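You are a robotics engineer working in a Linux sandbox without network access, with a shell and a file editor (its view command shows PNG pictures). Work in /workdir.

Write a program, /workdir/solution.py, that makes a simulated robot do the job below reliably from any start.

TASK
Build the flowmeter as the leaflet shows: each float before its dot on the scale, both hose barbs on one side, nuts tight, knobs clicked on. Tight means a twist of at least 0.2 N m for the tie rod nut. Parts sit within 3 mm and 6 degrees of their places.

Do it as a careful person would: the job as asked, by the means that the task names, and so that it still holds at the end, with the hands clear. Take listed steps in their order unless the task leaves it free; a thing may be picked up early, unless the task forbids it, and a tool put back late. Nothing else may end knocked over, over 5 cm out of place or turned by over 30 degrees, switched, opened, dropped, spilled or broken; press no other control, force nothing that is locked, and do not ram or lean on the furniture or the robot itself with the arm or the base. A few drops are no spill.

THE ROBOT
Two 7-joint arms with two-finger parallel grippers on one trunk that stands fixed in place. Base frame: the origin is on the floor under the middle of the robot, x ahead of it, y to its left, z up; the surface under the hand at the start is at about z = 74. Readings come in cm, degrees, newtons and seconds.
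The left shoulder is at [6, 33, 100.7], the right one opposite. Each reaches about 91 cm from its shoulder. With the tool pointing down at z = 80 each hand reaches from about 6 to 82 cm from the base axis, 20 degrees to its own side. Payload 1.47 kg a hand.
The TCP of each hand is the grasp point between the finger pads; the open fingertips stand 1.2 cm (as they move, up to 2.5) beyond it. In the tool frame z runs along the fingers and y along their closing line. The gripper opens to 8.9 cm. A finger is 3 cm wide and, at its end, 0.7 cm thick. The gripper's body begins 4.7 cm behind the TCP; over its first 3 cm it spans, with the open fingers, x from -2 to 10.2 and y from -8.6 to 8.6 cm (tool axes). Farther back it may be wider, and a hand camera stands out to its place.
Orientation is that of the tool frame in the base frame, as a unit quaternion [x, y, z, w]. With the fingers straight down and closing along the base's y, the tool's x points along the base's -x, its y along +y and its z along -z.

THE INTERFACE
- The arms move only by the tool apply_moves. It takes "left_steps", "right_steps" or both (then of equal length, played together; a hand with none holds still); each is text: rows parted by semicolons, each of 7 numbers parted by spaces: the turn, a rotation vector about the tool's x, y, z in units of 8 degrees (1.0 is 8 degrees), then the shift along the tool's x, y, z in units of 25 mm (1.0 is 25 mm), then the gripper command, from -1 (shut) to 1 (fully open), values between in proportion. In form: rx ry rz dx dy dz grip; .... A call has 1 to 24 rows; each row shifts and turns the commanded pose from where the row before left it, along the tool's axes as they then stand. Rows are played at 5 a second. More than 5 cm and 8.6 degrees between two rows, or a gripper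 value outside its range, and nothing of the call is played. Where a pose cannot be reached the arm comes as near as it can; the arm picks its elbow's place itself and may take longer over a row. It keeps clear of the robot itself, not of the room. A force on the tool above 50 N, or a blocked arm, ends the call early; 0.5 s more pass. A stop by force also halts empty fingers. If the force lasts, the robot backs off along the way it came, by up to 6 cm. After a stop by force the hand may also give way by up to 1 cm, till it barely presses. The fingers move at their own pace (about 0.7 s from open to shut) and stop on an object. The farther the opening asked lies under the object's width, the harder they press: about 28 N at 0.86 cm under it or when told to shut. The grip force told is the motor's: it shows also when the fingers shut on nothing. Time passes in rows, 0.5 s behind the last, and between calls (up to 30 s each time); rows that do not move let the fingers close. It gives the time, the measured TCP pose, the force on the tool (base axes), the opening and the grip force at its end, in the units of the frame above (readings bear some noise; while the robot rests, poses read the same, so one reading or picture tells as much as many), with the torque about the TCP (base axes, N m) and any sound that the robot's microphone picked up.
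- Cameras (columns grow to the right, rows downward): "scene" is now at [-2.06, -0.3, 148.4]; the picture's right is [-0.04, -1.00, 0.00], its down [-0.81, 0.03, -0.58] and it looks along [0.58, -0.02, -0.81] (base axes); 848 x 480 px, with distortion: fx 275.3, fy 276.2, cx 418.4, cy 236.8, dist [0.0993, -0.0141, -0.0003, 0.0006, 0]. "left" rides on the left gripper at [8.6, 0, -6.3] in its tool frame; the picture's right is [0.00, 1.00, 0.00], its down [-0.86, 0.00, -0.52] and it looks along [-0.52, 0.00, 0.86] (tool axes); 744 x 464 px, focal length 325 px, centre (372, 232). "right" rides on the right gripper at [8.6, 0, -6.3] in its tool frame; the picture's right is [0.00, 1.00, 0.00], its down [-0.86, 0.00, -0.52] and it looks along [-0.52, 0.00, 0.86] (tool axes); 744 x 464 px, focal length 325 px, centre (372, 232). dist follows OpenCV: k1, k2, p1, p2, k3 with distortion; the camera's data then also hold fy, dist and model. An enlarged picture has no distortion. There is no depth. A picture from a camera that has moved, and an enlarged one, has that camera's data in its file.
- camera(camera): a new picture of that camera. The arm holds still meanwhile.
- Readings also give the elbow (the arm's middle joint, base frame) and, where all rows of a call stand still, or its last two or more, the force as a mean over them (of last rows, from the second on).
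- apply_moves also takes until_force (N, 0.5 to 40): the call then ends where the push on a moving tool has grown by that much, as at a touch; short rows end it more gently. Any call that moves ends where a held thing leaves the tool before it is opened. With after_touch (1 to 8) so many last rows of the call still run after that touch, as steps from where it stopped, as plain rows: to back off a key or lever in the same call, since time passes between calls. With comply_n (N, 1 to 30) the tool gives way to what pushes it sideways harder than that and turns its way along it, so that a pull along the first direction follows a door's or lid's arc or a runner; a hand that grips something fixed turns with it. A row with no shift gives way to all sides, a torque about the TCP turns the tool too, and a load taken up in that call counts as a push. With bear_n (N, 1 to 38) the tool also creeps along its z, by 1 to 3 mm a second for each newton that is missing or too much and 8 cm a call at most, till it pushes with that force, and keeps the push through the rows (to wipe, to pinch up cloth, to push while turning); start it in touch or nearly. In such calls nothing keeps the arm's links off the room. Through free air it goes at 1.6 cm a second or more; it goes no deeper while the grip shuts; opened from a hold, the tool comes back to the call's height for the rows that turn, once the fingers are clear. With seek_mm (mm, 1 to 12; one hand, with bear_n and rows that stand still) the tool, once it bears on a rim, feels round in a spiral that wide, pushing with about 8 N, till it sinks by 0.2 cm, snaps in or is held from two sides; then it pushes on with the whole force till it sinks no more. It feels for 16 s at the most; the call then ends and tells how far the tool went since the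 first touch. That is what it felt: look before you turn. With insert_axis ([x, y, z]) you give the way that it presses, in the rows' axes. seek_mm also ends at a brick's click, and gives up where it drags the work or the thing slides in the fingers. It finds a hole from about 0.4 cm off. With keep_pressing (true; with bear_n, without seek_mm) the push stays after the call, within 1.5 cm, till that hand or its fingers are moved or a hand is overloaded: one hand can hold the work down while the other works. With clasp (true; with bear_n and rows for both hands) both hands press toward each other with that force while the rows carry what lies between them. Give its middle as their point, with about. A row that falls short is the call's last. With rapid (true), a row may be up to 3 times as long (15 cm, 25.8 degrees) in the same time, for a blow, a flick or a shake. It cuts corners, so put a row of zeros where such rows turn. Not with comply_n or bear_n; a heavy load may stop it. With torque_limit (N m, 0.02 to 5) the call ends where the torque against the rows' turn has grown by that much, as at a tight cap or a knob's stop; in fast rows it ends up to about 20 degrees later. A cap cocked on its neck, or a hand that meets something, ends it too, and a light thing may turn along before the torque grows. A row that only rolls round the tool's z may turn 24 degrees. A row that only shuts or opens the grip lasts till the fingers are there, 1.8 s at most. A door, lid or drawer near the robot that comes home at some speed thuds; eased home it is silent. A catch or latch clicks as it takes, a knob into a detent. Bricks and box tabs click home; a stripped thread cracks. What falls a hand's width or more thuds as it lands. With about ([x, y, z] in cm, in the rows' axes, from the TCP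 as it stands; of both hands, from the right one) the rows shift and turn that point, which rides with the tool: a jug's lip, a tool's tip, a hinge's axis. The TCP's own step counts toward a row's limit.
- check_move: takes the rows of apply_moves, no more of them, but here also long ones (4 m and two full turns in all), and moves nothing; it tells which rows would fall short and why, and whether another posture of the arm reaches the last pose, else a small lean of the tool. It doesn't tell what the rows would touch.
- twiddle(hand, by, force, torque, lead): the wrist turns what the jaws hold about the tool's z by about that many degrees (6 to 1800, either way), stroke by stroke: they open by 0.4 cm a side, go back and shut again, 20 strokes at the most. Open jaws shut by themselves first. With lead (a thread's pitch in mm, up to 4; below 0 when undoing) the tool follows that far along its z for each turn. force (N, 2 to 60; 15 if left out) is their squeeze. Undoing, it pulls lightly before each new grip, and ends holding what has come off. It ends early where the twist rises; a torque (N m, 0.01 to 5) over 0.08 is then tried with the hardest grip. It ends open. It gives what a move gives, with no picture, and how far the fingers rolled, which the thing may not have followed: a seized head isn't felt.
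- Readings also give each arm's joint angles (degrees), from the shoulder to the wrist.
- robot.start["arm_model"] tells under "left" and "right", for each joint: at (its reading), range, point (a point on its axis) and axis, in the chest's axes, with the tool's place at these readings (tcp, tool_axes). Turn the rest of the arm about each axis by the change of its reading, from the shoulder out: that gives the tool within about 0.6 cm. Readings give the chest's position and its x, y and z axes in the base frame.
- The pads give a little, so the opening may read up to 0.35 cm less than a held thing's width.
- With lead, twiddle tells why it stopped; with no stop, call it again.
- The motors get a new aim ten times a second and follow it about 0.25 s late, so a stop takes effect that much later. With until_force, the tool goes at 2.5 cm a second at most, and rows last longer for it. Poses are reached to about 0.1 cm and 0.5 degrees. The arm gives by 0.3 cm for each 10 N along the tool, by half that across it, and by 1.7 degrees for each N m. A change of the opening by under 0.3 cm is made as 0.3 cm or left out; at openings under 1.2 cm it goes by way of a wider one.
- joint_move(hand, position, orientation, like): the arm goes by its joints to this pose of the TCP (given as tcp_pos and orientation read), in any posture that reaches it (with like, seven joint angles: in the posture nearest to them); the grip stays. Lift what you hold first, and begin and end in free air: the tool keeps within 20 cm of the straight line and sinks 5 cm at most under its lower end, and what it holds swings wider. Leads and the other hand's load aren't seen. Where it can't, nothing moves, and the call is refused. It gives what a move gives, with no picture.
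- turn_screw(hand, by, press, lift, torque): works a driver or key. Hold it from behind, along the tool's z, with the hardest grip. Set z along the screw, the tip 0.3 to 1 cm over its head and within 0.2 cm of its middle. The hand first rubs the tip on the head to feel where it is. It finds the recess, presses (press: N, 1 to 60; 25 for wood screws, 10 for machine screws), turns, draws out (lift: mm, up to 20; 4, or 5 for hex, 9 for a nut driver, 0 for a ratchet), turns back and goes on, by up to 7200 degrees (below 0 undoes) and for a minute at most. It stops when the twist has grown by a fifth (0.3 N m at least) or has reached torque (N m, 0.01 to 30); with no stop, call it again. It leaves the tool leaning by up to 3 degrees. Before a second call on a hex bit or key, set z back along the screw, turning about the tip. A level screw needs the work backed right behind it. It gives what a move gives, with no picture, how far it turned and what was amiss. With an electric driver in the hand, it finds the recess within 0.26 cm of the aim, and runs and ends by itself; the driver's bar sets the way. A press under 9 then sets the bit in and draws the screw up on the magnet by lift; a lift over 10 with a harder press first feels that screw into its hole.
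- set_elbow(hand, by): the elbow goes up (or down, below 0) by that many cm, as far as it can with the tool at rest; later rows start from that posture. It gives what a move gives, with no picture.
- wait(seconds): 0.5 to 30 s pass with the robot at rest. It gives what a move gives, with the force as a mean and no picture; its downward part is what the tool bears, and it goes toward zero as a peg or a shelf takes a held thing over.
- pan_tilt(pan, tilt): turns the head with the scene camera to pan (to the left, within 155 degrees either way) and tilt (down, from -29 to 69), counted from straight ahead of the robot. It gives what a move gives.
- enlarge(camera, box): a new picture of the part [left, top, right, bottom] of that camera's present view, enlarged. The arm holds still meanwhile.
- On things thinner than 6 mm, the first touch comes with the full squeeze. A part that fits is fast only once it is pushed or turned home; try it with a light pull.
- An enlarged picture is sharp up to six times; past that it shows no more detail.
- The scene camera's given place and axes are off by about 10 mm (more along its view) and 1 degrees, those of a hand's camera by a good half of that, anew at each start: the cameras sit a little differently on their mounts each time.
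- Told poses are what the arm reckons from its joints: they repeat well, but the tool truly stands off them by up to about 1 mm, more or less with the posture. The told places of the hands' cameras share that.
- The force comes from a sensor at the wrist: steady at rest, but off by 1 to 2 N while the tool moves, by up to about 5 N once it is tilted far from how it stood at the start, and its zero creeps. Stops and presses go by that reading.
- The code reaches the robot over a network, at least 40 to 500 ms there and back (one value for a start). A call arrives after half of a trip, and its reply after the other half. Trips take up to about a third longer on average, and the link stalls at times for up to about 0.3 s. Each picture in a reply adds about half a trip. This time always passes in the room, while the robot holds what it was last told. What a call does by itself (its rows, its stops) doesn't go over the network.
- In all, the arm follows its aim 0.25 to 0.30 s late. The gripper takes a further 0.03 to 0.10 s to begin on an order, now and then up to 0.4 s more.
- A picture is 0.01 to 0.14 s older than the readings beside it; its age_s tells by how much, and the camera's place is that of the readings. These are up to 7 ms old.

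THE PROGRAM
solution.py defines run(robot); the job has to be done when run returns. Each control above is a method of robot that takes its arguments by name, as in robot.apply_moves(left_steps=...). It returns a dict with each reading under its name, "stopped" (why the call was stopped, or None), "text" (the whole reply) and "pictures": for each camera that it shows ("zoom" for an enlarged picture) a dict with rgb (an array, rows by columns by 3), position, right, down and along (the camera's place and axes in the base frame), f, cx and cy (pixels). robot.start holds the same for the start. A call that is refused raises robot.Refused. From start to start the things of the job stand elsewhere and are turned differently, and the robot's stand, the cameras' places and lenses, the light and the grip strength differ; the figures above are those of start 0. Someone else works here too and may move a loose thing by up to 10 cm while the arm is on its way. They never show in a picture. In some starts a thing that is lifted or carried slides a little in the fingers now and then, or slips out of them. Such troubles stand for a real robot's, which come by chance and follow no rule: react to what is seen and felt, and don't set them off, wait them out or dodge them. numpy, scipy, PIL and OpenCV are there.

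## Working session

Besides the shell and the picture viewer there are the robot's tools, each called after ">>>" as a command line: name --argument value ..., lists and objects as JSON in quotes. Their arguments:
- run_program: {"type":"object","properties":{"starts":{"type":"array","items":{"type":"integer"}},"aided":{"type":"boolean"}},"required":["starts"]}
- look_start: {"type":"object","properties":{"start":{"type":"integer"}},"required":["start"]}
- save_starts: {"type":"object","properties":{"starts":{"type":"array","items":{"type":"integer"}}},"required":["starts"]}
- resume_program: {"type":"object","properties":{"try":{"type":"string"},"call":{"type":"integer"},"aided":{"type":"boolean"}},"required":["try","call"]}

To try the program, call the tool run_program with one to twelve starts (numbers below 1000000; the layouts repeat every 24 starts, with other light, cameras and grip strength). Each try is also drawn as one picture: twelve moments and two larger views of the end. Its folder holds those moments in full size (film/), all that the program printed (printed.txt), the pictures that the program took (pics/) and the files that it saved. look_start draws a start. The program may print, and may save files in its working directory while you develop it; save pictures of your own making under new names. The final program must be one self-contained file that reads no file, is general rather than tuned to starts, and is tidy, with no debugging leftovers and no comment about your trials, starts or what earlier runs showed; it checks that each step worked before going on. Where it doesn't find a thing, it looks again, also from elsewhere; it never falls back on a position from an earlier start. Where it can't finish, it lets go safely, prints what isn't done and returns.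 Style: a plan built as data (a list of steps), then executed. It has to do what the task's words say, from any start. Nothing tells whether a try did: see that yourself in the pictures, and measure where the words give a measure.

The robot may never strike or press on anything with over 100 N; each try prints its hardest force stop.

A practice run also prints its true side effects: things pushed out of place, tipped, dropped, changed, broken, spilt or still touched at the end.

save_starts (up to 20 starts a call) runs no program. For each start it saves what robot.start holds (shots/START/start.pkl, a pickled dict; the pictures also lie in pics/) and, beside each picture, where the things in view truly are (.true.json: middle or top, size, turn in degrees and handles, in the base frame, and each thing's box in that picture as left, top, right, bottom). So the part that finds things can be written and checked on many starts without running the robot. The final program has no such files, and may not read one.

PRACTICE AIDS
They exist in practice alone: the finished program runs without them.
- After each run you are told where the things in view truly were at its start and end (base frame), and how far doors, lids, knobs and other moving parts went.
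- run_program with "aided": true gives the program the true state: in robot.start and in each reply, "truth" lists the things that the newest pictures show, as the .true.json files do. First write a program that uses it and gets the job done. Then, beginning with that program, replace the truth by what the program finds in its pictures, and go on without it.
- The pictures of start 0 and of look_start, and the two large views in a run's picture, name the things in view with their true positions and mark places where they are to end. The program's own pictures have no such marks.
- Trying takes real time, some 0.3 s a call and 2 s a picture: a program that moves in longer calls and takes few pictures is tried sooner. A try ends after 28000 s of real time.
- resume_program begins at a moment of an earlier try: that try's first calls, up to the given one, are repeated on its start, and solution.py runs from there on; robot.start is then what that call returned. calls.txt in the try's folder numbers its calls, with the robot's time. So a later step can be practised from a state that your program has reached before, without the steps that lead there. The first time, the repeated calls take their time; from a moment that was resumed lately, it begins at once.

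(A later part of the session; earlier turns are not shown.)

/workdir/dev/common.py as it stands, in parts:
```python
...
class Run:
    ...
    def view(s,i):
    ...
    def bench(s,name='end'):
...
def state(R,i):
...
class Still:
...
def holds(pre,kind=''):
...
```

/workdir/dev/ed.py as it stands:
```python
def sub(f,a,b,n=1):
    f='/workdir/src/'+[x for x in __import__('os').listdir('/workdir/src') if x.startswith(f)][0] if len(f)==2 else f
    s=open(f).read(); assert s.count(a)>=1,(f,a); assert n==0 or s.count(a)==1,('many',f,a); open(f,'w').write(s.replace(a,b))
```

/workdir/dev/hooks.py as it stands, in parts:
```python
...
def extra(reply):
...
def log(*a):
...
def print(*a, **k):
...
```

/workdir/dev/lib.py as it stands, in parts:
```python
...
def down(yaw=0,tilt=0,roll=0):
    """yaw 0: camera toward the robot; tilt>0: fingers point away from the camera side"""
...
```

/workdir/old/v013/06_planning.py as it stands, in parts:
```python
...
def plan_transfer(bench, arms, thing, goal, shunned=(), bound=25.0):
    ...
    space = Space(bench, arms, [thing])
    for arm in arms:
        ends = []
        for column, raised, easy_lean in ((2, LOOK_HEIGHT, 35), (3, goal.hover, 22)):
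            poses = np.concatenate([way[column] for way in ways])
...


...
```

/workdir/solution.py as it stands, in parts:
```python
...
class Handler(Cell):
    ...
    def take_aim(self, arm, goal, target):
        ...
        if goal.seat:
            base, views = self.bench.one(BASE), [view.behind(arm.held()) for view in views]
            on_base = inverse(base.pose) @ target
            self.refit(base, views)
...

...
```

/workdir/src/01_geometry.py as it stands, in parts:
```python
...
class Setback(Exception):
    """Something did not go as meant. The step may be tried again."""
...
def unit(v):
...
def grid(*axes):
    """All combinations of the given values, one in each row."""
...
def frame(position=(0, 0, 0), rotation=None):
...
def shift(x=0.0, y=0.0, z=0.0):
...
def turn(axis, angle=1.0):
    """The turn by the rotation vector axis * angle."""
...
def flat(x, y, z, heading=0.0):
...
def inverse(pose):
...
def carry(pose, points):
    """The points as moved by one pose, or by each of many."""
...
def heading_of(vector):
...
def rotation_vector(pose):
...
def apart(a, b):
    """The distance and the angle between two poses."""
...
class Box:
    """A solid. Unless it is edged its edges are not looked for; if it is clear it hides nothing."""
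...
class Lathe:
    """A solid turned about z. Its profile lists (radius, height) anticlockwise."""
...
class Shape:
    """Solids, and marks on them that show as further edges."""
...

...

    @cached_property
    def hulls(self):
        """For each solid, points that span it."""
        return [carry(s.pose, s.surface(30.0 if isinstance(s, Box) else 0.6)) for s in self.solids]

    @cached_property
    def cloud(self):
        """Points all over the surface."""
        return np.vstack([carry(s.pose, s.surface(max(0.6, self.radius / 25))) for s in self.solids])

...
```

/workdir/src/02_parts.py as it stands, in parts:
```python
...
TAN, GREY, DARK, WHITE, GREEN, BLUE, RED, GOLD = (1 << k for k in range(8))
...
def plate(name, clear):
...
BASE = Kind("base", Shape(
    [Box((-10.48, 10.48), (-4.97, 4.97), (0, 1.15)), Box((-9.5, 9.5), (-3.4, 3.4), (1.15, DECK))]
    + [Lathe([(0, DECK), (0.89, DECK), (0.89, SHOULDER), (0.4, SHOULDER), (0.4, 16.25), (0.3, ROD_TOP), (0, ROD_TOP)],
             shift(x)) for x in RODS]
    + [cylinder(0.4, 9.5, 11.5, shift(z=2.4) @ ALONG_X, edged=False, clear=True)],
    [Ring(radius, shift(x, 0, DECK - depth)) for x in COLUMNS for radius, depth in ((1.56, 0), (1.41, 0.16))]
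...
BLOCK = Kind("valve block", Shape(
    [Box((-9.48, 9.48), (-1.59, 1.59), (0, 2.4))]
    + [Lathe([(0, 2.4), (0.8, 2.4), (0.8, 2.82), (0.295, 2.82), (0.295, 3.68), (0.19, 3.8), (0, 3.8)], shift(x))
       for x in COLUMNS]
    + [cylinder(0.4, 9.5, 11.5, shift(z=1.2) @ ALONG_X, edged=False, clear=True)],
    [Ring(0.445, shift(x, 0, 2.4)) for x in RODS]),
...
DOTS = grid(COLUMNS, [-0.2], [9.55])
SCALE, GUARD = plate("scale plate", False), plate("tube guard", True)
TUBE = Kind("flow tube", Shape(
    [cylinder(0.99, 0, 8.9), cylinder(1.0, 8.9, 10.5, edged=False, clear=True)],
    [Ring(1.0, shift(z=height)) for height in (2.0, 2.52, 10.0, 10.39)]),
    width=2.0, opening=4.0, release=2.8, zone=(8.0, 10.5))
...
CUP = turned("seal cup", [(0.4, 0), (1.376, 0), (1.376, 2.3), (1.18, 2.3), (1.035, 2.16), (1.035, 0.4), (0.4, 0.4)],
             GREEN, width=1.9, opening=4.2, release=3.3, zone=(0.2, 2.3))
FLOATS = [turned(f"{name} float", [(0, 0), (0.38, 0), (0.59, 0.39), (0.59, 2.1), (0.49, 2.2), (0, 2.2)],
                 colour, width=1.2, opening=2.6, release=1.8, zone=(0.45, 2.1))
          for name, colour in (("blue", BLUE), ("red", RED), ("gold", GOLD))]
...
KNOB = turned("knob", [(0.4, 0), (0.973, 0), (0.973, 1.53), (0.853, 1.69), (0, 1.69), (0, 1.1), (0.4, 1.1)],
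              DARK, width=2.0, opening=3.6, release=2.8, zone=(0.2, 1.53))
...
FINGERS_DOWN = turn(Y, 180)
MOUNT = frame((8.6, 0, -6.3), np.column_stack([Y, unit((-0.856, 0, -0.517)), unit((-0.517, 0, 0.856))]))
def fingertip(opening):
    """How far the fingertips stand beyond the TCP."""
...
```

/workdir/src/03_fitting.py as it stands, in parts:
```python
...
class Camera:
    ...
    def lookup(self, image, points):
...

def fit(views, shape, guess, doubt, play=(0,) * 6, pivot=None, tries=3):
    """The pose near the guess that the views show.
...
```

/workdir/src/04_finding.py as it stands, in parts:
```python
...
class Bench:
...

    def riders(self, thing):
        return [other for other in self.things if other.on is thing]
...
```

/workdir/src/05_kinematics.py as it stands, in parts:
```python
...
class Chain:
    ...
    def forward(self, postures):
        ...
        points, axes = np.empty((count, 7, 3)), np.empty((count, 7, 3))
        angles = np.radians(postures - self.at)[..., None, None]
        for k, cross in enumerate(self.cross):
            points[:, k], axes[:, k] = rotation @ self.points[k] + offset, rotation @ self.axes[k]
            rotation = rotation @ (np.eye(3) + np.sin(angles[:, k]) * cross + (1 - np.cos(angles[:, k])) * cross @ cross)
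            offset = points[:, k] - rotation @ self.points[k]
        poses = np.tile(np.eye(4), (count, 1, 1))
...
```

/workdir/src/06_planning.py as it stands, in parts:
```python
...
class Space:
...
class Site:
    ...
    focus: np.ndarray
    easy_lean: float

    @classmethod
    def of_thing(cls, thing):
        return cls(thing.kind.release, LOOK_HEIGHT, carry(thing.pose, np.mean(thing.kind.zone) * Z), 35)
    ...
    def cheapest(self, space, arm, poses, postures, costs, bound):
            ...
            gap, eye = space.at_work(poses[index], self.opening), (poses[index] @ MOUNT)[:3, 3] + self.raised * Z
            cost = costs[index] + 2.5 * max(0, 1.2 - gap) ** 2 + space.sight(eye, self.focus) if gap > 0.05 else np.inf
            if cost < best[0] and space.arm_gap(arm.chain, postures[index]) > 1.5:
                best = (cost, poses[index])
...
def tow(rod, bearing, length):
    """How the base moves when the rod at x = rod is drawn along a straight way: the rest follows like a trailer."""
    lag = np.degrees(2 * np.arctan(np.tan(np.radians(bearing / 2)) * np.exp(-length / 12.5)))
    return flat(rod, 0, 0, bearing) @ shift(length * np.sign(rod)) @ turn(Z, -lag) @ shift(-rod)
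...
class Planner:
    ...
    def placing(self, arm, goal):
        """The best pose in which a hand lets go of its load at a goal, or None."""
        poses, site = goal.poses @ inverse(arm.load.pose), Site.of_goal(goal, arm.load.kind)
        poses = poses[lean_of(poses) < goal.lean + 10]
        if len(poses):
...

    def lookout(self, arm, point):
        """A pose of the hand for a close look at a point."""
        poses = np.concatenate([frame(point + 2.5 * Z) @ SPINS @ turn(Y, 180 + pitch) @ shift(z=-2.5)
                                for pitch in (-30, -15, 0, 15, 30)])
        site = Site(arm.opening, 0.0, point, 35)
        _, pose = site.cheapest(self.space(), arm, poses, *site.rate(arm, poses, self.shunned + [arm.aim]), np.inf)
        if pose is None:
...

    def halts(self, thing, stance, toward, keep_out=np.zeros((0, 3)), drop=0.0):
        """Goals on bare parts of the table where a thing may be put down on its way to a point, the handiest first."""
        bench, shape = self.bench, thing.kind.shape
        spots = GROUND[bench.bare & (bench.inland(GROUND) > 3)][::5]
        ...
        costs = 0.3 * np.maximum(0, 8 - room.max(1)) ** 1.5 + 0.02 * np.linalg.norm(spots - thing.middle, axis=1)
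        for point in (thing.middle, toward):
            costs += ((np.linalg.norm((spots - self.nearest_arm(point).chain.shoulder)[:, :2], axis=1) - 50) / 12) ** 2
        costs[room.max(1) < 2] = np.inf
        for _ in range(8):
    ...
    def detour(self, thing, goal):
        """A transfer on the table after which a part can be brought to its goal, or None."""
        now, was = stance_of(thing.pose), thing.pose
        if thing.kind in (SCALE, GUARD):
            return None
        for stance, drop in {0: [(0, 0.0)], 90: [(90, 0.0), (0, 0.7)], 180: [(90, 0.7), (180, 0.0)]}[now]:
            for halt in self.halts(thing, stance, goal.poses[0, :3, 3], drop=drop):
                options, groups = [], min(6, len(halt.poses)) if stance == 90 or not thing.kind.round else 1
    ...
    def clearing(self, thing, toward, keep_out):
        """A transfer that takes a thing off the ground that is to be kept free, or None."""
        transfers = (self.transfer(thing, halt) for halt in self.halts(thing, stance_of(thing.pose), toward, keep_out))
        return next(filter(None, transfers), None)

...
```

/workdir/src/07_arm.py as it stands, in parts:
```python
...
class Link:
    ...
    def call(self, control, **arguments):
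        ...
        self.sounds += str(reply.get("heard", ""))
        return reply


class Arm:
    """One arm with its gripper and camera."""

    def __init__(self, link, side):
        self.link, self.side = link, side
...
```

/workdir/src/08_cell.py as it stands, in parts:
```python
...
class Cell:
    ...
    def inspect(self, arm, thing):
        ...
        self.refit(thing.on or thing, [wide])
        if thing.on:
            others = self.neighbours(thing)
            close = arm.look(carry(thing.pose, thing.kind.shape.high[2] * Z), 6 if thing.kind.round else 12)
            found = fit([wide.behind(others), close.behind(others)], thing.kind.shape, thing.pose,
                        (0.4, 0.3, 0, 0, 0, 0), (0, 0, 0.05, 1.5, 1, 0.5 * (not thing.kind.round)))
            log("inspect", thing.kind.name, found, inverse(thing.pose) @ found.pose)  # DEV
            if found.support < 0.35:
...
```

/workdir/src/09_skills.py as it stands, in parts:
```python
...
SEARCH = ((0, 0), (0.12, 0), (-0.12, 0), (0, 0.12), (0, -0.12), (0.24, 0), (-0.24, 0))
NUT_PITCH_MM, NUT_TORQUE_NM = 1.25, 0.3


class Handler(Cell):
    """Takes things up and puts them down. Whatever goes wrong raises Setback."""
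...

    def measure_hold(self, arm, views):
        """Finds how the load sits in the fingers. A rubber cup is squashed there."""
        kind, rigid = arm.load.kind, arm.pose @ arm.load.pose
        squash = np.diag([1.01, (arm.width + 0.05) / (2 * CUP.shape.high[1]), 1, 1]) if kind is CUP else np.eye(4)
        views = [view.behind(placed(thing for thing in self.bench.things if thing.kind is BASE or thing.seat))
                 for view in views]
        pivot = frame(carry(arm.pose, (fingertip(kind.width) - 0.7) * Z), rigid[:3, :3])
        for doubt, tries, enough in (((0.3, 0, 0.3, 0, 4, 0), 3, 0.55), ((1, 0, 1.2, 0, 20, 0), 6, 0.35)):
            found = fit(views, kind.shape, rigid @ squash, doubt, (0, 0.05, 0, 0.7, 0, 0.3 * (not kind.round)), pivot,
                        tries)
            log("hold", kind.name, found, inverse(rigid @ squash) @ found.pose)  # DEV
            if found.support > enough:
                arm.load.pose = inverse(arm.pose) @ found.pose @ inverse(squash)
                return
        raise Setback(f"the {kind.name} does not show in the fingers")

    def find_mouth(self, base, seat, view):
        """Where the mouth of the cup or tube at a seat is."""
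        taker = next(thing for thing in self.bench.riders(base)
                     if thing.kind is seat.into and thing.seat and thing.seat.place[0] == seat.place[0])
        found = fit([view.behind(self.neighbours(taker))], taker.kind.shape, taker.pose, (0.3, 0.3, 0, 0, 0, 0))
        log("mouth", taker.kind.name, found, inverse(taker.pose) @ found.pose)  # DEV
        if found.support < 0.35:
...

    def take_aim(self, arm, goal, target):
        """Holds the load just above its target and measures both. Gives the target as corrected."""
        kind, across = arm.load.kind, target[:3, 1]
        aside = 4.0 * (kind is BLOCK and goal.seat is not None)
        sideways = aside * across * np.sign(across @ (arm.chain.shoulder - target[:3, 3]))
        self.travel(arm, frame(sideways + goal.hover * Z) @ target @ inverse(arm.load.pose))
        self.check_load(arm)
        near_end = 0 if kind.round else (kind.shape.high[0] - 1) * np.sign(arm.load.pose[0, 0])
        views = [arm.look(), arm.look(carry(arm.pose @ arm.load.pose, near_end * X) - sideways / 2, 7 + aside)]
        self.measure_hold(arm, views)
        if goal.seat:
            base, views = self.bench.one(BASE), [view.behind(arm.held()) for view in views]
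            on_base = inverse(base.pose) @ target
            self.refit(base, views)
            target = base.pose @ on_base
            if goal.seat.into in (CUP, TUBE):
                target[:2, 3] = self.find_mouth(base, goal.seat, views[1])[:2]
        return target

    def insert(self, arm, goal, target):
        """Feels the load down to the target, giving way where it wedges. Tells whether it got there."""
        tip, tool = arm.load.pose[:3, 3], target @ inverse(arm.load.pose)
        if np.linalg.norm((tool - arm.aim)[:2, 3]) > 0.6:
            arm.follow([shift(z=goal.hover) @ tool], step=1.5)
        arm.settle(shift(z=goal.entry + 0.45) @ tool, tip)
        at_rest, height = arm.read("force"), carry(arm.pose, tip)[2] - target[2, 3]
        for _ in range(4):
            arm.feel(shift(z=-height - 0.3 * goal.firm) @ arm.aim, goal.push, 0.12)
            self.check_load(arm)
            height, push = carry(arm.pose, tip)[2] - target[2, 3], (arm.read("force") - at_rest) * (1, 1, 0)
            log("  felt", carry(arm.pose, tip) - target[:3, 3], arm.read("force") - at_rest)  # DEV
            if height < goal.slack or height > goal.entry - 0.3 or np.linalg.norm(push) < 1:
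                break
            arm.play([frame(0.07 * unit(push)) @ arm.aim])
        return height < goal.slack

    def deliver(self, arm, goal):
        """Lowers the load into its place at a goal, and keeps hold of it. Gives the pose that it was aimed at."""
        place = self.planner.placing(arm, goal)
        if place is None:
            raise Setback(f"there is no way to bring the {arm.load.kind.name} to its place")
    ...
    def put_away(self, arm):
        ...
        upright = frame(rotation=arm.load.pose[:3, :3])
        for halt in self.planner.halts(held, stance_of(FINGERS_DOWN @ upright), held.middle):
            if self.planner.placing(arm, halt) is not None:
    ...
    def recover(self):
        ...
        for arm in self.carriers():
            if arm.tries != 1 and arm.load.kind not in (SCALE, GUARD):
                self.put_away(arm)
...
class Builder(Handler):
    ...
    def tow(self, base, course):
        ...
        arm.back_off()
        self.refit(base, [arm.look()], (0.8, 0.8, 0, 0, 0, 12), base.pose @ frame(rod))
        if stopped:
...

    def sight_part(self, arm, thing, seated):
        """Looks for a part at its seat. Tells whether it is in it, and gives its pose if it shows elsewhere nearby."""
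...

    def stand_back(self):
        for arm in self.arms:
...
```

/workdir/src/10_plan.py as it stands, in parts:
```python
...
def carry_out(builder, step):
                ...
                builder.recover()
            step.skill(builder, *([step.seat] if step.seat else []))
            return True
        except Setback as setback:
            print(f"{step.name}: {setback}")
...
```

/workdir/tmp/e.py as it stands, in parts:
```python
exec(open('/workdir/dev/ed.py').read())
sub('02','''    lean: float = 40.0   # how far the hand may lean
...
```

```bash
cd /workdir && cat > tmp/f2.py <<'E'
exec(open('dev/common.py').read())
np.set_printoptions(precision=3)
# held cup / float bias for different models
import itertools
def cases(kindre):
    last=None
    for R,c in holds('014',kindre):
        b=state(R,c); arm=Still(R,c,b)
        if last and last[0] is R and c-last[1]<13: last=(R,c); continue
        last=(R,c)
        yield arm,[R.view(i).behind(placed(t for t in b.bench.things if t.kind is BASE or t.seat)) for i in(c-1,c)]
def run(C,shape,sq):
    o=[]
    for arm,views in C:
        kind=arm.load.kind; rigid=arm.pose@arm.load.pose; squash=sq(arm.width)
        pivot = frame(carry(arm.pose, (fingertip(kind.width) - 0.7) * Z), rigid[:3, :3])
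        f=fit(views, shape, rigid @ squash, (0.3, 0, 0.3, 0, 4, 0), (0, 0.05, 0, 0.7, 0, 0), pivot,1)
        d=inverse(rigid)@f.pose@inverse(squash); o.append([f.support,*d[:3,3],rotation_vector(d)[1]])
    o=np.array(o); return np.median(o,0),o.std(0)
C=list(cases('cup'))[:10]
for sx,dy in ((1.01,.05),(1.0,.03),(1.0,0.0),(0.99,0.0)):
    print('cup',sx,dy,*run(C,CUP.shape,lambda w:np.diag([sx,(w+dy)/2.752,1,1])),flush=True)
C=list(cases('float'))[:10]
for r,h,r2 in ((.59,2.2,.49),(.6,2.2,.5),(.6,2.23,.5),(.61,2.2,.5)):
    print('float',r,h,*run(C,Shape([Lathe([(0, 0), (0.38, 0), (r, 0.39), (r, h-.1), (r2, h), (0, h)])]),lambda w:np.eye(4)),flush=True)
E
python tmp/f2.py
```

```text
cup 1.01 0.05 [ 0.921  0.059  0.    -0.077  0.356] [0.033 0.085 0.011 0.07  0.3  ]
cup 1.0 0.03 [ 0.926 -0.006 -0.001  0.007  0.389] [0.035 0.083 0.01  0.055 0.355]
cup 1.0 0.0 [ 0.905 -0.064 -0.006  0.063  0.498] [0.03  0.093 0.01  0.036 0.408]
cup 0.99 0.0 [ 0.911 -0.09  -0.005  0.097  0.223] [0.033 0.083 0.011 0.035 0.391]
float 0.59 2.2 [ 0.833 -0.111 -0.001  0.115 -0.261] [0.089 0.156 0.01  0.059 0.665]
float 0.6 2.2 [ 0.831 -0.052  0.002  0.035  0.388] [0.083 0.142 0.009 0.045 0.335]
float 0.6 2.23 [ 0.831 -0.005  0.001 -0.024 -0.022] [0.086 0.166 0.012 0.033 0.503]
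float 0.61 2.2 [ 0.829 -0.021  0.001  0.004  0.689] [0.085 0.133 0.013 0.048 0.519]
```

```bash
cd /workdir && cp -r src old/src_014 && cat > tmp/p1.py <<'E'
exec(open('dev/ed.py').read())
# parts
sub('02','[(0, 0), (0.38, 0), (0.59, 0.39), (0.59, 2.1), (0.49, 2.2), (0, 2.2)]','[(0, 0), (0.38, 0), (0.6, 0.39), (0.6, 2.12), (0.5, 2.22), (0, 2.22)]')
sub('02','SCALE, GUARD = plate("scale plate", False), plate("tube guard", True)','PLATES = SCALE, GUARD = plate("scale plate", False), plate("tube guard", True)')
for f in ('06','09'): sub(f,'(SCALE, GUARD)','PLATES',0)
# colours through glass
sub('03','''    @cached_property
    def colours(self):
        """The colour of each pixel, as one of the flags TAN to GOLD."""
        redder, yellower, brighter = cv2.split(self.tint - self.table.astype(np.float32))
''','''    @cached_property
    def colours(self):
        return self.classify(1.0)

    def classify(self, gain):
        """The colour of each pixel, as one of the flags TAN to GOLD. A gain over 1 makes up for pale tints."""
        redder, yellower, brighter = cv2.split(((self.tint - self.table) * (gain, gain, 1)).astype(np.float32))
''')
sub('04','''    def riders(self, thing):''','''    def occupant(self, seat):
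        return next((thing for thing in self.things if thing.seat and thing.seat.place == seat.place), None)

    def riders(self, thing):''')
sub('05','''            rotation = rotation @ (np.eye(3) + np.sin(angles[:, k]) * cross + (1 - np.cos(angles[:, k])) * cross @ cross)
''','''            rotation = rotation @ (np.eye(3) + sin[:, k] * cross + (1 - cos[:, k]) * cross @ cross)
''')
sub('05','''        angles = np.radians(postures - self.at)[..., None, None]
''','''        angles = np.radians(postures - self.at)[..., None, None]
        sin, cos = np.sin(angles), np.cos(angles)
''')
# planning
sub('06','''    easy_lean: float

''','''    easy_lean: float
    least_gap: float = 0.05

''')
sub('06','''            cost = costs[index] + 2.5 * max(0, 1.2 - gap) ** 2 + space.sight(eye, self.focus) if gap > 0.05 else np.inf
            if cost < best[0] and space''','''            if gap < self.least_gap:
                continue
            cost = costs[index] + 2.5 * max(0, 1.2 - gap) ** 2 + space.sight(eye, self.focus)
            if cost < best[0] and space''')
sub('06','np.exp(-length / 12.5)','np.exp(-length / 16.5)')
sub('06','''        poses, site = goal.poses @ inverse(arm.load.pose), Site.of_goal(goal, arm.load.kind)
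''','''        poses, site = goal.poses @ inverse(arm.load.pose), replace(Site.of_goal(goal, arm.load.kind), least_gap=-0.25)
''')
sub('06','''    def lookout(self, arm, point):
        """A pose of the hand for a close look at a point."""
        poses = np.concatenate([frame(point + 2.5 * Z) @ SPINS @ turn(Y, 180 + pitch) @ shift(z=-2.5)
                                for pitch in (-30, -15, 0, 15, 30)])
        site = Site(arm.opening, 0.0, point, 35)
''','''    def lookout(self, arm, point, facing=None):
        """A pose of the hand for a close look at a point, on a face with that normal if one is given."""
        poses = np.concatenate([frame(point + height * Z) @ SPINS @ turn(Y, 180 + pitch) @ shift(z=-2.5)
                                for pitch, height in grid((-30, -15, 0, 15, 30), (2.5, 6))])
        if facing is not None:
            poses = poses[np.abs(((poses @ MOUNT)[:, :3, 3] - point) @ facing) > 5]
        site = Site(arm.opening, 0.0, point, 35, 0.8)
''')
sub('06','''    def halts(self, thing, stance, toward, keep_out=np.zeros((0, 3)), drop=0.0):
        """Goals on bare parts of the table where a thing may be put down on its way to a point, the handiest first."""
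''','''    def halts(self, thing, stance, arms, keep_out=np.zeros((0, 3)), drop=0.0):
        """Goals on bare parts of the table where a thing may be put down, the handiest for these arms first."""
''')
sub('06','''        for point in (thing.middle, toward):
            costs += ((np.linalg.norm((spots - self.nearest_arm(point).chain.shoulder)[:, :2], axis=1) - 50) / 12) ** 2
''','''        for arm in arms:
            costs += ((np.linalg.norm((spots - arm.chain.shoulder)[:, :2], axis=1) - 50) / 12) ** 2
''')
sub('06','''        now, was = stance_of(thing.pose), thing.pose
''','''        now, was = stance_of(thing.pose), thing.pose
        arms = [self.nearest_arm(point) for point in (thing.middle, goal.poses[0, :3, 3])]
''')
sub('06','self.halts(thing, stance, goal.poses[0, :3, 3], drop=drop)','self.halts(thing, stance, arms, drop=drop)')
sub('06','''        transfers = (self.transfer(thing, halt) for halt in self.halts(thing, stance_of(thing.pose), toward, keep_out))
''','''        arms = [self.nearest_arm(point) for point in (thing.middle, toward)]
        transfers = (self.transfer(thing, halt) for halt in self.halts(thing, stance_of(thing.pose), arms, keep_out))
''')
# inspect
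sub('08','''        if thing.on:
            others = self.neighbours(thing)
            close = arm.look(carry(thing.pose, thing.kind.shape.high[2] * Z), 6 if thing.kind.round else 12)
            found = fit([wide.behind(others), close.behind(others)], thing.kind.shape, thing.pose,
                        (0.4, 0.3, 0, 0, 0, 0), (0, 0, 0.05, 1.5, 1, 0.5 * (not thing.kind.round)))
''','''        if thing.on and thing.kind.round:
            others = self.neighbours(thing)
            close = arm.look(carry(thing.pose, thing.kind.shape.high[2] * Z), 6)
            found = fit([wide.behind(others), close.behind(others)], thing.kind.shape, thing.pose,
                        (0.4, 0.4, 0, 0, 0, 0), (0, 0, 0.05, 1.5, 1.5, 0))
''')
s=open('src/09_skills.py').read()
a=s.index('    def measure_hold'); b=s.index('    def find_mouth')
s=s[:a]+'''    def measure_hold(self, arm, views):
        """Finds how the load sits in the fingers, where it may have slid down. A rubber cup is squashed there."""
        kind, rigid = arm.load.kind, arm.pose @ arm.load.pose
        squash = np.diag([1, (arm.width + 0.03) / (2 * CUP.shape.high[1]), 1, 1]) if kind is CUP else np.eye(4)
        views = [view.behind(placed(thing for thing in self.bench.things if thing.kind is BASE or thing.seat))
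                 for view in views]
        pivot = frame(carry(arm.pose, (fingertip(kind.width) - 0.7) * Z), rigid[:3, :3])

        def search(sunk, along, up, angle, tries):
            found = fit(views, kind.shape, shift(z=-sunk) @ rigid @ squash, (along, 0, up, 0, angle, 0),
                        (0, 0.05, 0, 0.7, 0, 0.3 * (not kind.round)), pivot, tries)
            log("hold", kind.name, found, inverse(rigid @ squash) @ found.pose)  # DEV
            return found

        best = prefer(search(0, 0.3, 0.3, 4, 3), search(0.5, 0.6, 1.0, 8, 6), 0.03)
        if best.support < 0.65:
            best = prefer(best, search(0, 1.0, 1.2, 20, 6), 0.03)
        if best.support < 0.35:
            raise Setback(f"the {kind.name} does not show in the fingers")
        arm.load.pose = inverse(arm.pose) @ best.pose @ inverse(squash)

'''+s[b:]
a=s.index('    def take_aim'); b=s.index('    def deliver')
s=s[:a]+'''    def take_aim(self, arm, goal, target):
        """Holds the load just above its target and measures both. Gives the target as corrected."""
        kind, across = arm.load.kind, target[:3, 1]
        aside = 4.0 * (kind is BLOCK and goal.seat is not None)
        sideways = aside * across * np.sign(across @ (arm.chain.shoulder - target[:3, 3]))
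        self.travel(arm, frame(sideways + goal.hover * Z) @ target @ inverse(arm.load.pose))
        self.check_load(arm)
        near_end = 0 if kind.round else (kind.shape.high[0] - 1) * np.sign(arm.load.pose[0, 0])
        views = [arm.look(), arm.look(carry(arm.pose @ arm.load.pose, near_end * X) - sideways / 2, 7 + aside)]
        if kind not in PLATES:
            self.measure_hold(arm, views)
        if goal.seat:
            screens = [(Shape([Box(*np.transpose([shape.low, shape.high]))]), pose) if kind in PLATES else (shape, pose)
                       for shape, pose in arm.held()]
            base, views = self.bench.one(BASE), [view.behind(screens) for view in views]
            on_base = inverse(base.pose) @ target
            self.refit(base, views)
            target = base.pose @ on_base
            if goal.seat.into in (CUP, TUBE):
                target[:2, 3] = self.find_mouth(base, goal.seat, views[1])[:2]
        return target

    def square_up(self, arm, ledge):
        """Touches a plate down on a level ledge. That squares it in the fingers and tells how low it hangs."""
        tool = ledge @ inverse(arm.load.pose)
        arm.settle(shift(z=1.5) @ tool, arm.load.pose[:3, 3])
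        if not arm.feel(shift(z=-1.0) @ tool, 5, 0.12):
            raise Setback(f"the {arm.load.kind.name} does not touch the base where it should")
        held = arm.pose @ arm.load.pose
        log("  square", held[:3, 3] - ledge[:3, 3], arm.read("force"))  # DEV
        arm.load.pose = inverse(arm.pose) @ shift(z=ledge[2, 3] - held[2, 3]) @ held
        arm.rise(0.6)

    def lead_in(self, arm, goal, target):
        """Dips a plate into its slot by a corner, draws that to the slot's end and levels the plate. Tells if it did."""
        mouth = target @ shift(z=goal.entry)
        self.square_up(arm, mouth @ shift(y=0.55 * np.sign(goal.seat.place[1])))
        end = np.sign(carry(inverse(arm.load.pose), fingertip(0) * Z)[0])
        corner = shift(end * arm.load.kind.shape.high[0])
        from_corner = inverse(arm.load.pose @ corner)

        def tilted(inside, height):
            return mouth @ shift(-end * inside, 0, height) @ corner @ turn(Y, end * PLATE_TILT) @ from_corner

        arm.settle(tilted(0.5, 0.4), inverse(from_corner)[:3, 3])
        if arm.feel(shift(z=-0.9) @ arm.aim, 3, 0.12):
            log("  lead-in stopped", (inverse(mouth @ corner) @ arm.pose @ inverse(from_corner))[:3, 3])  # DEV
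            return False
        met = arm.feel(frame(0.8 * end * mouth[:3, 0]) @ arm.aim, 2, 0.12)  # DEVX
        log("  lead-in", met, (inverse(mouth @ corner) @ arm.pose @ inverse(from_corner))[:3, 3], end, arm.read("force"), arm.read("moment"))  # DEV
        return not arm.feel(arm.aim @ inverse(from_corner) @ turn(Y, -end * PLATE_TILT) @ from_corner, 4, 0.15)

    def insert(self, arm, goal, target):
        """Feels the load down to the target, giving way where it wedges. Tells whether it got there."""
        tool = target @ inverse(arm.load.pose)
        if np.linalg.norm((tool - arm.aim)[:2, 3]) > 0.6:
            arm.follow([shift(z=goal.hover) @ tool], step=1.5)
        at_rest = arm.read("force")
        if arm.load.kind not in PLATES or not goal.seat:
            arm.settle(shift(z=goal.entry + 0.45) @ tool, arm.load.pose[:3, 3])
        elif not self.lead_in(arm, goal, target):
            return False
        tip = arm.load.pose[:3, 3]
        height = carry(arm.pose, tip)[2] - target[2, 3]
        for _ in range(4):
            arm.feel(shift(z=-height - 0.3 * goal.firm) @ arm.aim, goal.push, 0.12)
            self.check_load(arm)
            height, push = carry(arm.pose, tip)[2] - target[2, 3], (arm.read("force") - at_rest) * (1, 1, 0)
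            log("  felt", carry(arm.pose, tip) - target[:3, 3], arm.read("force") - at_rest)  # DEV
            if height < goal.slack or height > goal.entry - 0.3 or np.linalg.norm(push) < 1:
                break
            arm.play([frame(0.07 * unit(push)) @ arm.aim])
        return height < goal.slack

'''+s[b:]
s=s.replace("stance_of(FINGERS_DOWN @ upright), held.middle):","stance_of(FINGERS_DOWN @ upright), [arm]):")
s=s.replace("(0.8, 0.8, 0, 0, 0, 12)","(0.8, 0.8, 0, 0, 0, 20)")
s=s.replace("NUT_PITCH_MM, NUT_TORQUE_NM = 1.25, 0.3\n","NUT_PITCH_MM, NUT_TORQUE_NM = 1.25, 0.3\nPLATE_TILT = 4.5\nKNOB_PRESS = 34.0\n")
a=s.index('    def sight_part'); b=s.index('    def stand_back')
s=s[:a]+'''    def book(self, thing, seat):
        """Notes a part as built in."""
        base = self.bench.one(BASE)
        spin = heading_of(base.pose[:3, :3].T @ thing.pose[:3, 0]) if thing.kind.round else 0
        thing.pose, thing.on, thing.seat = base.pose @ flat(*seat.place, spin), base, seat

    def sight_part(self, arm, thing):
        """Looks for a part at its seat. Tells whether it is in it, and gives its pose if it shows elsewhere nearby."""
        kind, seated = thing.kind, thing.pose
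        middle = carry(seated, (kind.shape.middle if kind in FLOATS else kind.shape.high)[2] * Z)
        view = arm.look(middle, 7) if kind.round else arm.look()
        if kind in FLOATS:
            share = (view.lookup(view.picture.classify(1.5), carry(seated, kind.shape.cloud)) == kind.colour).mean()
            log("float", share)  # DEV
            return share > 0.2, None
        view, yaw = view.behind(self.neighbours(thing)), 0.5 * (not kind.round)
        best = fit([view], kind.shape, seated, (0.15, 0.15, 0.15, 0, 0, 0), (0, 0, 0, 1.5, 1.5, yaw), seated)
        log("verify", kind.name, best, inverse(seated) @ best.pose)  # DEV
        if best.support < 0.7:
            best = prefer(best, fit([view], kind.shape, seated @ shift(z=0.7), (0.6, 0.6, 0.8, 6, 6, 0),
                                    (0, 0, 0, 0, 0, yaw), seated, 5), 0.15)
            log("wide", kind.name, best, inverse(seated) @ best.pose)  # DEV
        if best.support < 0.55:
            return False, None
        distance, angle = apart(seated, best.pose)
        return distance < 0.35 and angle < 5, best.pose

    def confirm(self, seat):
        """Checks that a part sits in its seat, from other sides too if need be. If not, it counts as loose again."""
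        (base,), thing, found = self.need(BASE), self.bench.occupant(seat), None
        arm = min(self.arms, key=lambda arm: np.linalg.norm(arm.pose[:3, 3] - thing.middle))
        top = (*seat.place[:2], max(seat.mouth, seat.place[2] + thing.kind.shape.high[2]))
        for look in range(3):
            if look or thing.kind in PLATES:
                facing = base.pose[:3, 1] if thing.kind in PLATES else None
                self.planner.shunned.append(self.planner.lookout(arm, carry(base.pose, top), facing))
                self.travel(arm, self.planner.shunned[-1])
                self.refit(base, [arm.look()])
            sits, pose = self.sight_part(arm, thing)
            if sits:
                return
            found = found if pose is None else pose
        if found is not None:
            thing.pose, thing.seat = found, None
            raise Setback(f"the {thing.kind.name} does not sit right")
        self.bench.things.remove(thing)
        if self.survey(partial(self.accounted_for, thing.kind), base.middle, limit=4):
            raise Setback(f"the {thing.kind.name} has fallen off")
        print(f"The {thing.kind.name} was felt to go in, but it does not show clearly.")
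        self.bench.things.append(thing)

    def install(self, seat):
        arm, _ = self.place(seat)
        self.book(self.let_go(arm), seat)

    def drop_float(self, seat):
        """Installs the float that has the colour of the scale's dot behind that tube."""
        if not self.survey(lambda: bool(self.bench.dots), self.need(SCALE)[0].middle):
            raise Setback("the dots on the scale cannot be read")
        self.install(replace(seat, kind=self.bench.dots[seat.place[0]]))

    def screw_on(self, seat):
        """Starts a nut on its rod, centres the hand on the rod, and turns until the twist has risen."""
        arm, target = self.place(seat)
        nut, arm.load, stopped = arm.load, None, None
        log("nut hold", nut.pose)  # DEV
        for angle in (240, 1440, 1440, 1440, 1440, 1440):
            stopped = self.link.call("twiddle", hand=arm.side, by=angle, force=20, torque=NUT_TORQUE_NM,
                                     lead=NUT_PITCH_MM)["stopped"]
            arm.aim, arm.opening = arm.pose, arm.width
            log("twiddle", extra(self.link.readings), (arm.pose @ nut.pose - target)[:3, 3], arm.pose[:2, 3] - target[:2, 3])  # DEV
            if stopped or (arm.pose @ nut.pose)[2, 3] < target[2, 3] - seat.drop - 0.5:
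                break
            arm.follow([flat(*target[:2, 3], arm.aim[2, 3], heading_of(arm.aim[:3, 0])) @ turn(X, 180)])
        arm.load = nut
        thing = self.let_go(arm)
        thing.on = self.bench.one(BASE)
        if "twist" not in (stopped or ""):
            raise Setback("the nut has not become tight")
        self.book(thing, seat)

    def click_on(self, seat):
        """Sets a knob on its stem and presses it with the shut fingers until it is heard to snap on."""
        self.link.sounds = ""
        arm, target = self.place(seat)
        thing = self.let_go(arm)
        thing.on = self.bench.one(BASE)
        on_top = frame(carry(target, KNOB.shape.high[2] * Z), arm.aim[:3, :3]) @ shift(z=-fingertip(0))
        arm.grip(0.0)
        arm.follow([shift(z=0.8) @ on_top], step=1.0)
        at_rest = arm.read("force")
        arm.feel(shift(z=-1.2) @ on_top, 6, 0.12)
        for _ in range(14):
            push = arm.read("force") - at_rest
            log("press", self.link.sounds, arm.pose[:3, 3] - on_top[:3, 3], push)  # DEV
            if self.link.clicked() or push[2] > KNOB_PRESS or arm.play([shift(*0.03 * push[:2], -0.3) @ arm.aim]):
                break
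        arm.follow([shift(z=2.0) @ on_top], step=1.0)
        arm.grip(KNOB.release)
        if not self.link.clicked():
            raise Setback("the knob has not clicked on")
        self.book(thing, seat)

'''+s[b:]
s=s.replace("        met = arm.feel(frame(0.8 * end * mouth[:3, 0]) @ arm.aim, 2, 0.12)  # DEVX\n","        arm.feel(frame(0.8 * end * mouth[:3, 0]) @ arm.aim, 2, 0.12)\n").replace('log("  lead-in", met, ','log("  lead-in", ')
open('src/09_skills.py','w').write(s)
sub('07','''        return reply


class Arm''','''        return reply

    def clicked(self):
        return "snap" in self.sounds or "click" in self.sounds


class Arm''')
sub('03','''def fit(views, shape, guess''','''def prefer(first, second, margin):
    """The first of two fits, unless the second is better by that margin."""
    return second if second.support > first.support + margin else first


def fit(views, shape, guess''')
sub('10','''            step.skill(builder, *([step.seat] if step.seat else []))
            return True
''','''            if step.seat is None:
                step.skill(builder)
                return True
            if not builder.bench.occupant(step.seat):
                step.skill(builder, step.seat)
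            builder.confirm(step.seat)
            return True
''')
E
python tmp/p1.py && python build.py && python dev/lint.py; cat dev/t3.py
```

```text
2251 lines
unused local corners in edges
unused local moved in joined
unused local at in fingers
unused local heights in likely_poses
unused local score in likely_poses
unused local view in likely_poses
unused local hue in blobs
unused local area in blobs
unused local spot in examine
unused local seen in read_scale
unused local others in locate
unused local column in __init__
unused local rise in climb
unused local column in transfer
unused local x in course
unused local bearing in course
unused local others in refit
unused local screens in take_aim
unused local seats in _dump
unused local ix in _dump
unused local o in _load
unused globals ['Ring']
unused members []
unknown attrs ['Refused', 'as_matrix', 'as_rotvec', 'equations', 'query', 'start', 'write']
long 426 121
long 1854 121
exec(open('/workdir/dev/fake.py').read())
def drag(B,arms,P):
    base=B.one(BASE); out=[]
    for _ in range(14):
        r0=P.remoteness(base.pose); c=P.course(base)
        if not c: break
        if c.in_the_way:
            th=c.in_the_way[0]; p=P.clearing(th,base.middle,c.ground)
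            if not p: out.append('NOCLEAR '+th.kind.name); break
            th.pose=p.place@p.hold; out.append('clear %s'%th.kind.name.split()[-1]); continue
        B.move(base,base.pose@tow(c.rod,c.bearing,c.length)); out.append('tow %d %s%.0f (%.0f->%.0f)'%(c.length,c.arm.side[0],lean_of(c.grip),r0,P.remoteness(base.pose)))
    return out
nodrag='nodrag' in sys.argv; lim=0 if 'all' in sys.argv else 4
for n in [int(a) for a in sys.argv[1:] if a.isdigit()]:
    B,arms=layout(n); P=Planner(B,arms); base=B.one(BASE); t0=time.time(); out=[] if nodrag else drag(B,arms,P)
    for step in PLAN:
        s=step.seat
        if not s: continue
        if not s.kind: s=replace(s,kind=FLOATS[COLUMNS.index(s.place[0])])
        g=seat_goal(s,base.pose); c=B.loose(s.kind)
        if not c: out.append(s.kind.name[:4]+':missing'); B.things.append(Thing(s.kind,base.pose@shift(*s.place),base,s)); continue
        ps=[p for p in(P.transfer(t,g) for t in c) if p]; tag=''
        if ps: p=min(ps,key=lambda p:p.cost); th=p.thing
        else:
            th=c[0]; p=None
            for k in range(3):
                t=time.time(); d=P.detour(th,g)
                if not d: break
                tag+='[%s %.0f/%.0f %.1f %.0fs]'%(d.arm.side[0],lean_of(d.pick),lean_of(d.place),d.cost,time.time()-t); th.pose=shift(z=-.7*(not d.goal.firm))@d.place@d.hold; p=P.transfer(th,g)
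                if p: break
        rt=''
        if p:
            a=p.arm; a.aim=shift(z=LOOK_HEIGHT)@p.pick; a.posture=a.chain.solve(a.aim)[0][0]; a.load=Thing(s.kind,p.hold)
            try: r=plan_route(P.space(th),a,shift(z=g.hover)@p.place,s.kind.width)
            except Setback: rt='NOROUTE'
            a.load=None
        if not p or tag or rt or p.cost>lim: out.append(step.name.replace('float stop','stop')+':'+tag+('%s %.0f/%.0f %.1f %s'%(p.arm.side[0],lean_of(p.pick),lean_of(p.place),p.cost,rt) if p else 'FAIL'))
        th.pose=base.pose@shift(*s.place); th.on=base; th.seat=s
    print(n,'%.0fs'%(time.time()-t0),' | '.join(out),flush=True)
```

```bash
cd /workdir && cat > tmp/p2.py <<'E'
exec(open('dev/ed.py').read())
sub('09','''            screens = [(Shape([Box(*np.transpose([shape.low, shape.high]))]), pose) if kind in PLATES else (shape, pose)
                       for shape, pose in arm.held()]
            base, views = self.bench.one(BASE), [view.behind(screens) for view in views]
''','''            base, views = self.bench.one(BASE), [view.behind(arm.held()) for view in views]
''')
sub('09','''        thing.on = self.bench.one(BASE)
        if "twist" not in''','''        thing.pose, thing.on = target, self.bench.one(BASE)
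        if "twist" not in''')
sub('09','''        self.bench.things.append(thing)

    def install''','''        self.bench.things.append(thing)
        self.book(thing, seat)

    def install''')
sub('09','"""Dips a plate into its slot by a corner, draws that to the slot\'s end and levels the plate. Tells if it did."""','"""Dips a plate\'s corner into its slot, draws it to the slot\'s end and levels the plate. Tells if it did."""')
E
python tmp/p2.py && python build.py && python dev/lint.py | tail -3; sed -n 426p solution.py; cat dev/fake.py | head -50; timeout 500 python dev/t3.py 9 17
```

```text
2250 lines
unused members []
unknown attrs ['Refused', 'as_matrix', 'as_rotvec', 'equations', 'query', 'start', 'write']
long 426 121
        solids += [Box((-x, x), (side * inner, side * outer), heights, at, edged=False) for x, inner, outer, heights in (
exec(open('/workdir/dev/common.py').read())
KINDS={k.name:k for k in SMALL+LARGE}
class FakeArm:
    def __init__(s,S,h):
        s.side=h; s.chain=Chain(S['arm_model'][h],frame(S['chest position'],np.array(S['chest axes']).T)); s.posture=np.array([0,10,0,100,0,80,0.]); s.aim=s.chain.forward(s.posture[None])[0][0]; s.parked=True; s.load=None
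def layout(n):
    L,rim=pickle.load(open('/workdir/tmp/benches.pkl','rb'))[n]; B=Bench(); B.rim=rim; B.bare=B.inland(GROUND)>0
    for name,p in L:
        k=KINDS[name]; t=Thing(k,p)
        if k.colour and any(o.kind.colour and np.linalg.norm(o.middle-t.middle)<2 for o in B.things): continue
        B.things+=[t]+[Thing(h,p@q,t) for h,q in k.holds]
    S=shot(n); return B,[FakeArm(S,h) for h in('left','right')]
def plot(B,arms,extra=(),title=''):
    s=4; im=np.full((100*s,150*s,3),255,np.uint8); P=lambda p:np.round(np.stack([(75-p[...,1])*s,(90-p[...,0])*s],-1)).astype(np.int32)
    for u in P(GROUND[B.inland(GROUND)>0]): cv2.circle(im,tuple(map(int,u)),2,(235,225,200),-1)
    for a in arms:
        for r in(62,66): cv2.circle(im,tuple(map(int,P(a.chain.shoulder))),r*s,(200,200,255),1)
        cv2.circle(im,tuple(map(int,P(a.chain.shoulder))),10*s,(100,100,100),1)
    for t in B.things:
        col=tuple(map(int,PAL[t.kind.colour])) if t.kind.colour not in(0,WHITE) else (120,120,120)
        for h in t.kind.shape.hulls: cv2.polylines(im,[cv2.convexHull(P(carry(t.pose,h)))],True,col,1,cv2.LINE_AA)
    for sh,p,col in extra:
        for h in sh.hulls: cv2.polylines(im,[cv2.convexHull(P(carry(p,h)))],True,col,1,cv2.LINE_AA)
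    cv2.putText(im,title,(5,40),0,.7,(0,0,0),1); return im
9 26s clear nut | tow 8 r15 (25->1) | seal cup 1:r 23/23 6.2  | seal cup 3:r 15/15 6.7  | flow tube 1:r 22/23 4.2  | flow tube 2:r 22/23 4.3  | flow tube 3:l 7/8 5.9  | float 1:r 7/8 4.3  | stop 1:l 15/15 5.5  | stop 2:l 15/15 5.8  | stop 3:r 15/15 6.2  | scale plate:r 0/0 4.7 
17 19s seal cup 1:l 23/23 6.5  | seal cup 3:r 15/15 7.2  | stop 3:[r 60/30 7.9 2s]r 52/38 10.9 
```

```bash
cd /workdir && python - <<'E'
exec(open('dev/ed.py').read())
sub('02','''        solids += [Box((-x, x), (side * inner, side * outer), heights, at, edged=False) for x, inner, outer, heights in (
''','''        solids += [Box((-x, x), (side * inner, side * outer), zs, at, edged=False) for x, inner, outer, zs in (
''')
E
python build.py
```

```text
2250 lines
```

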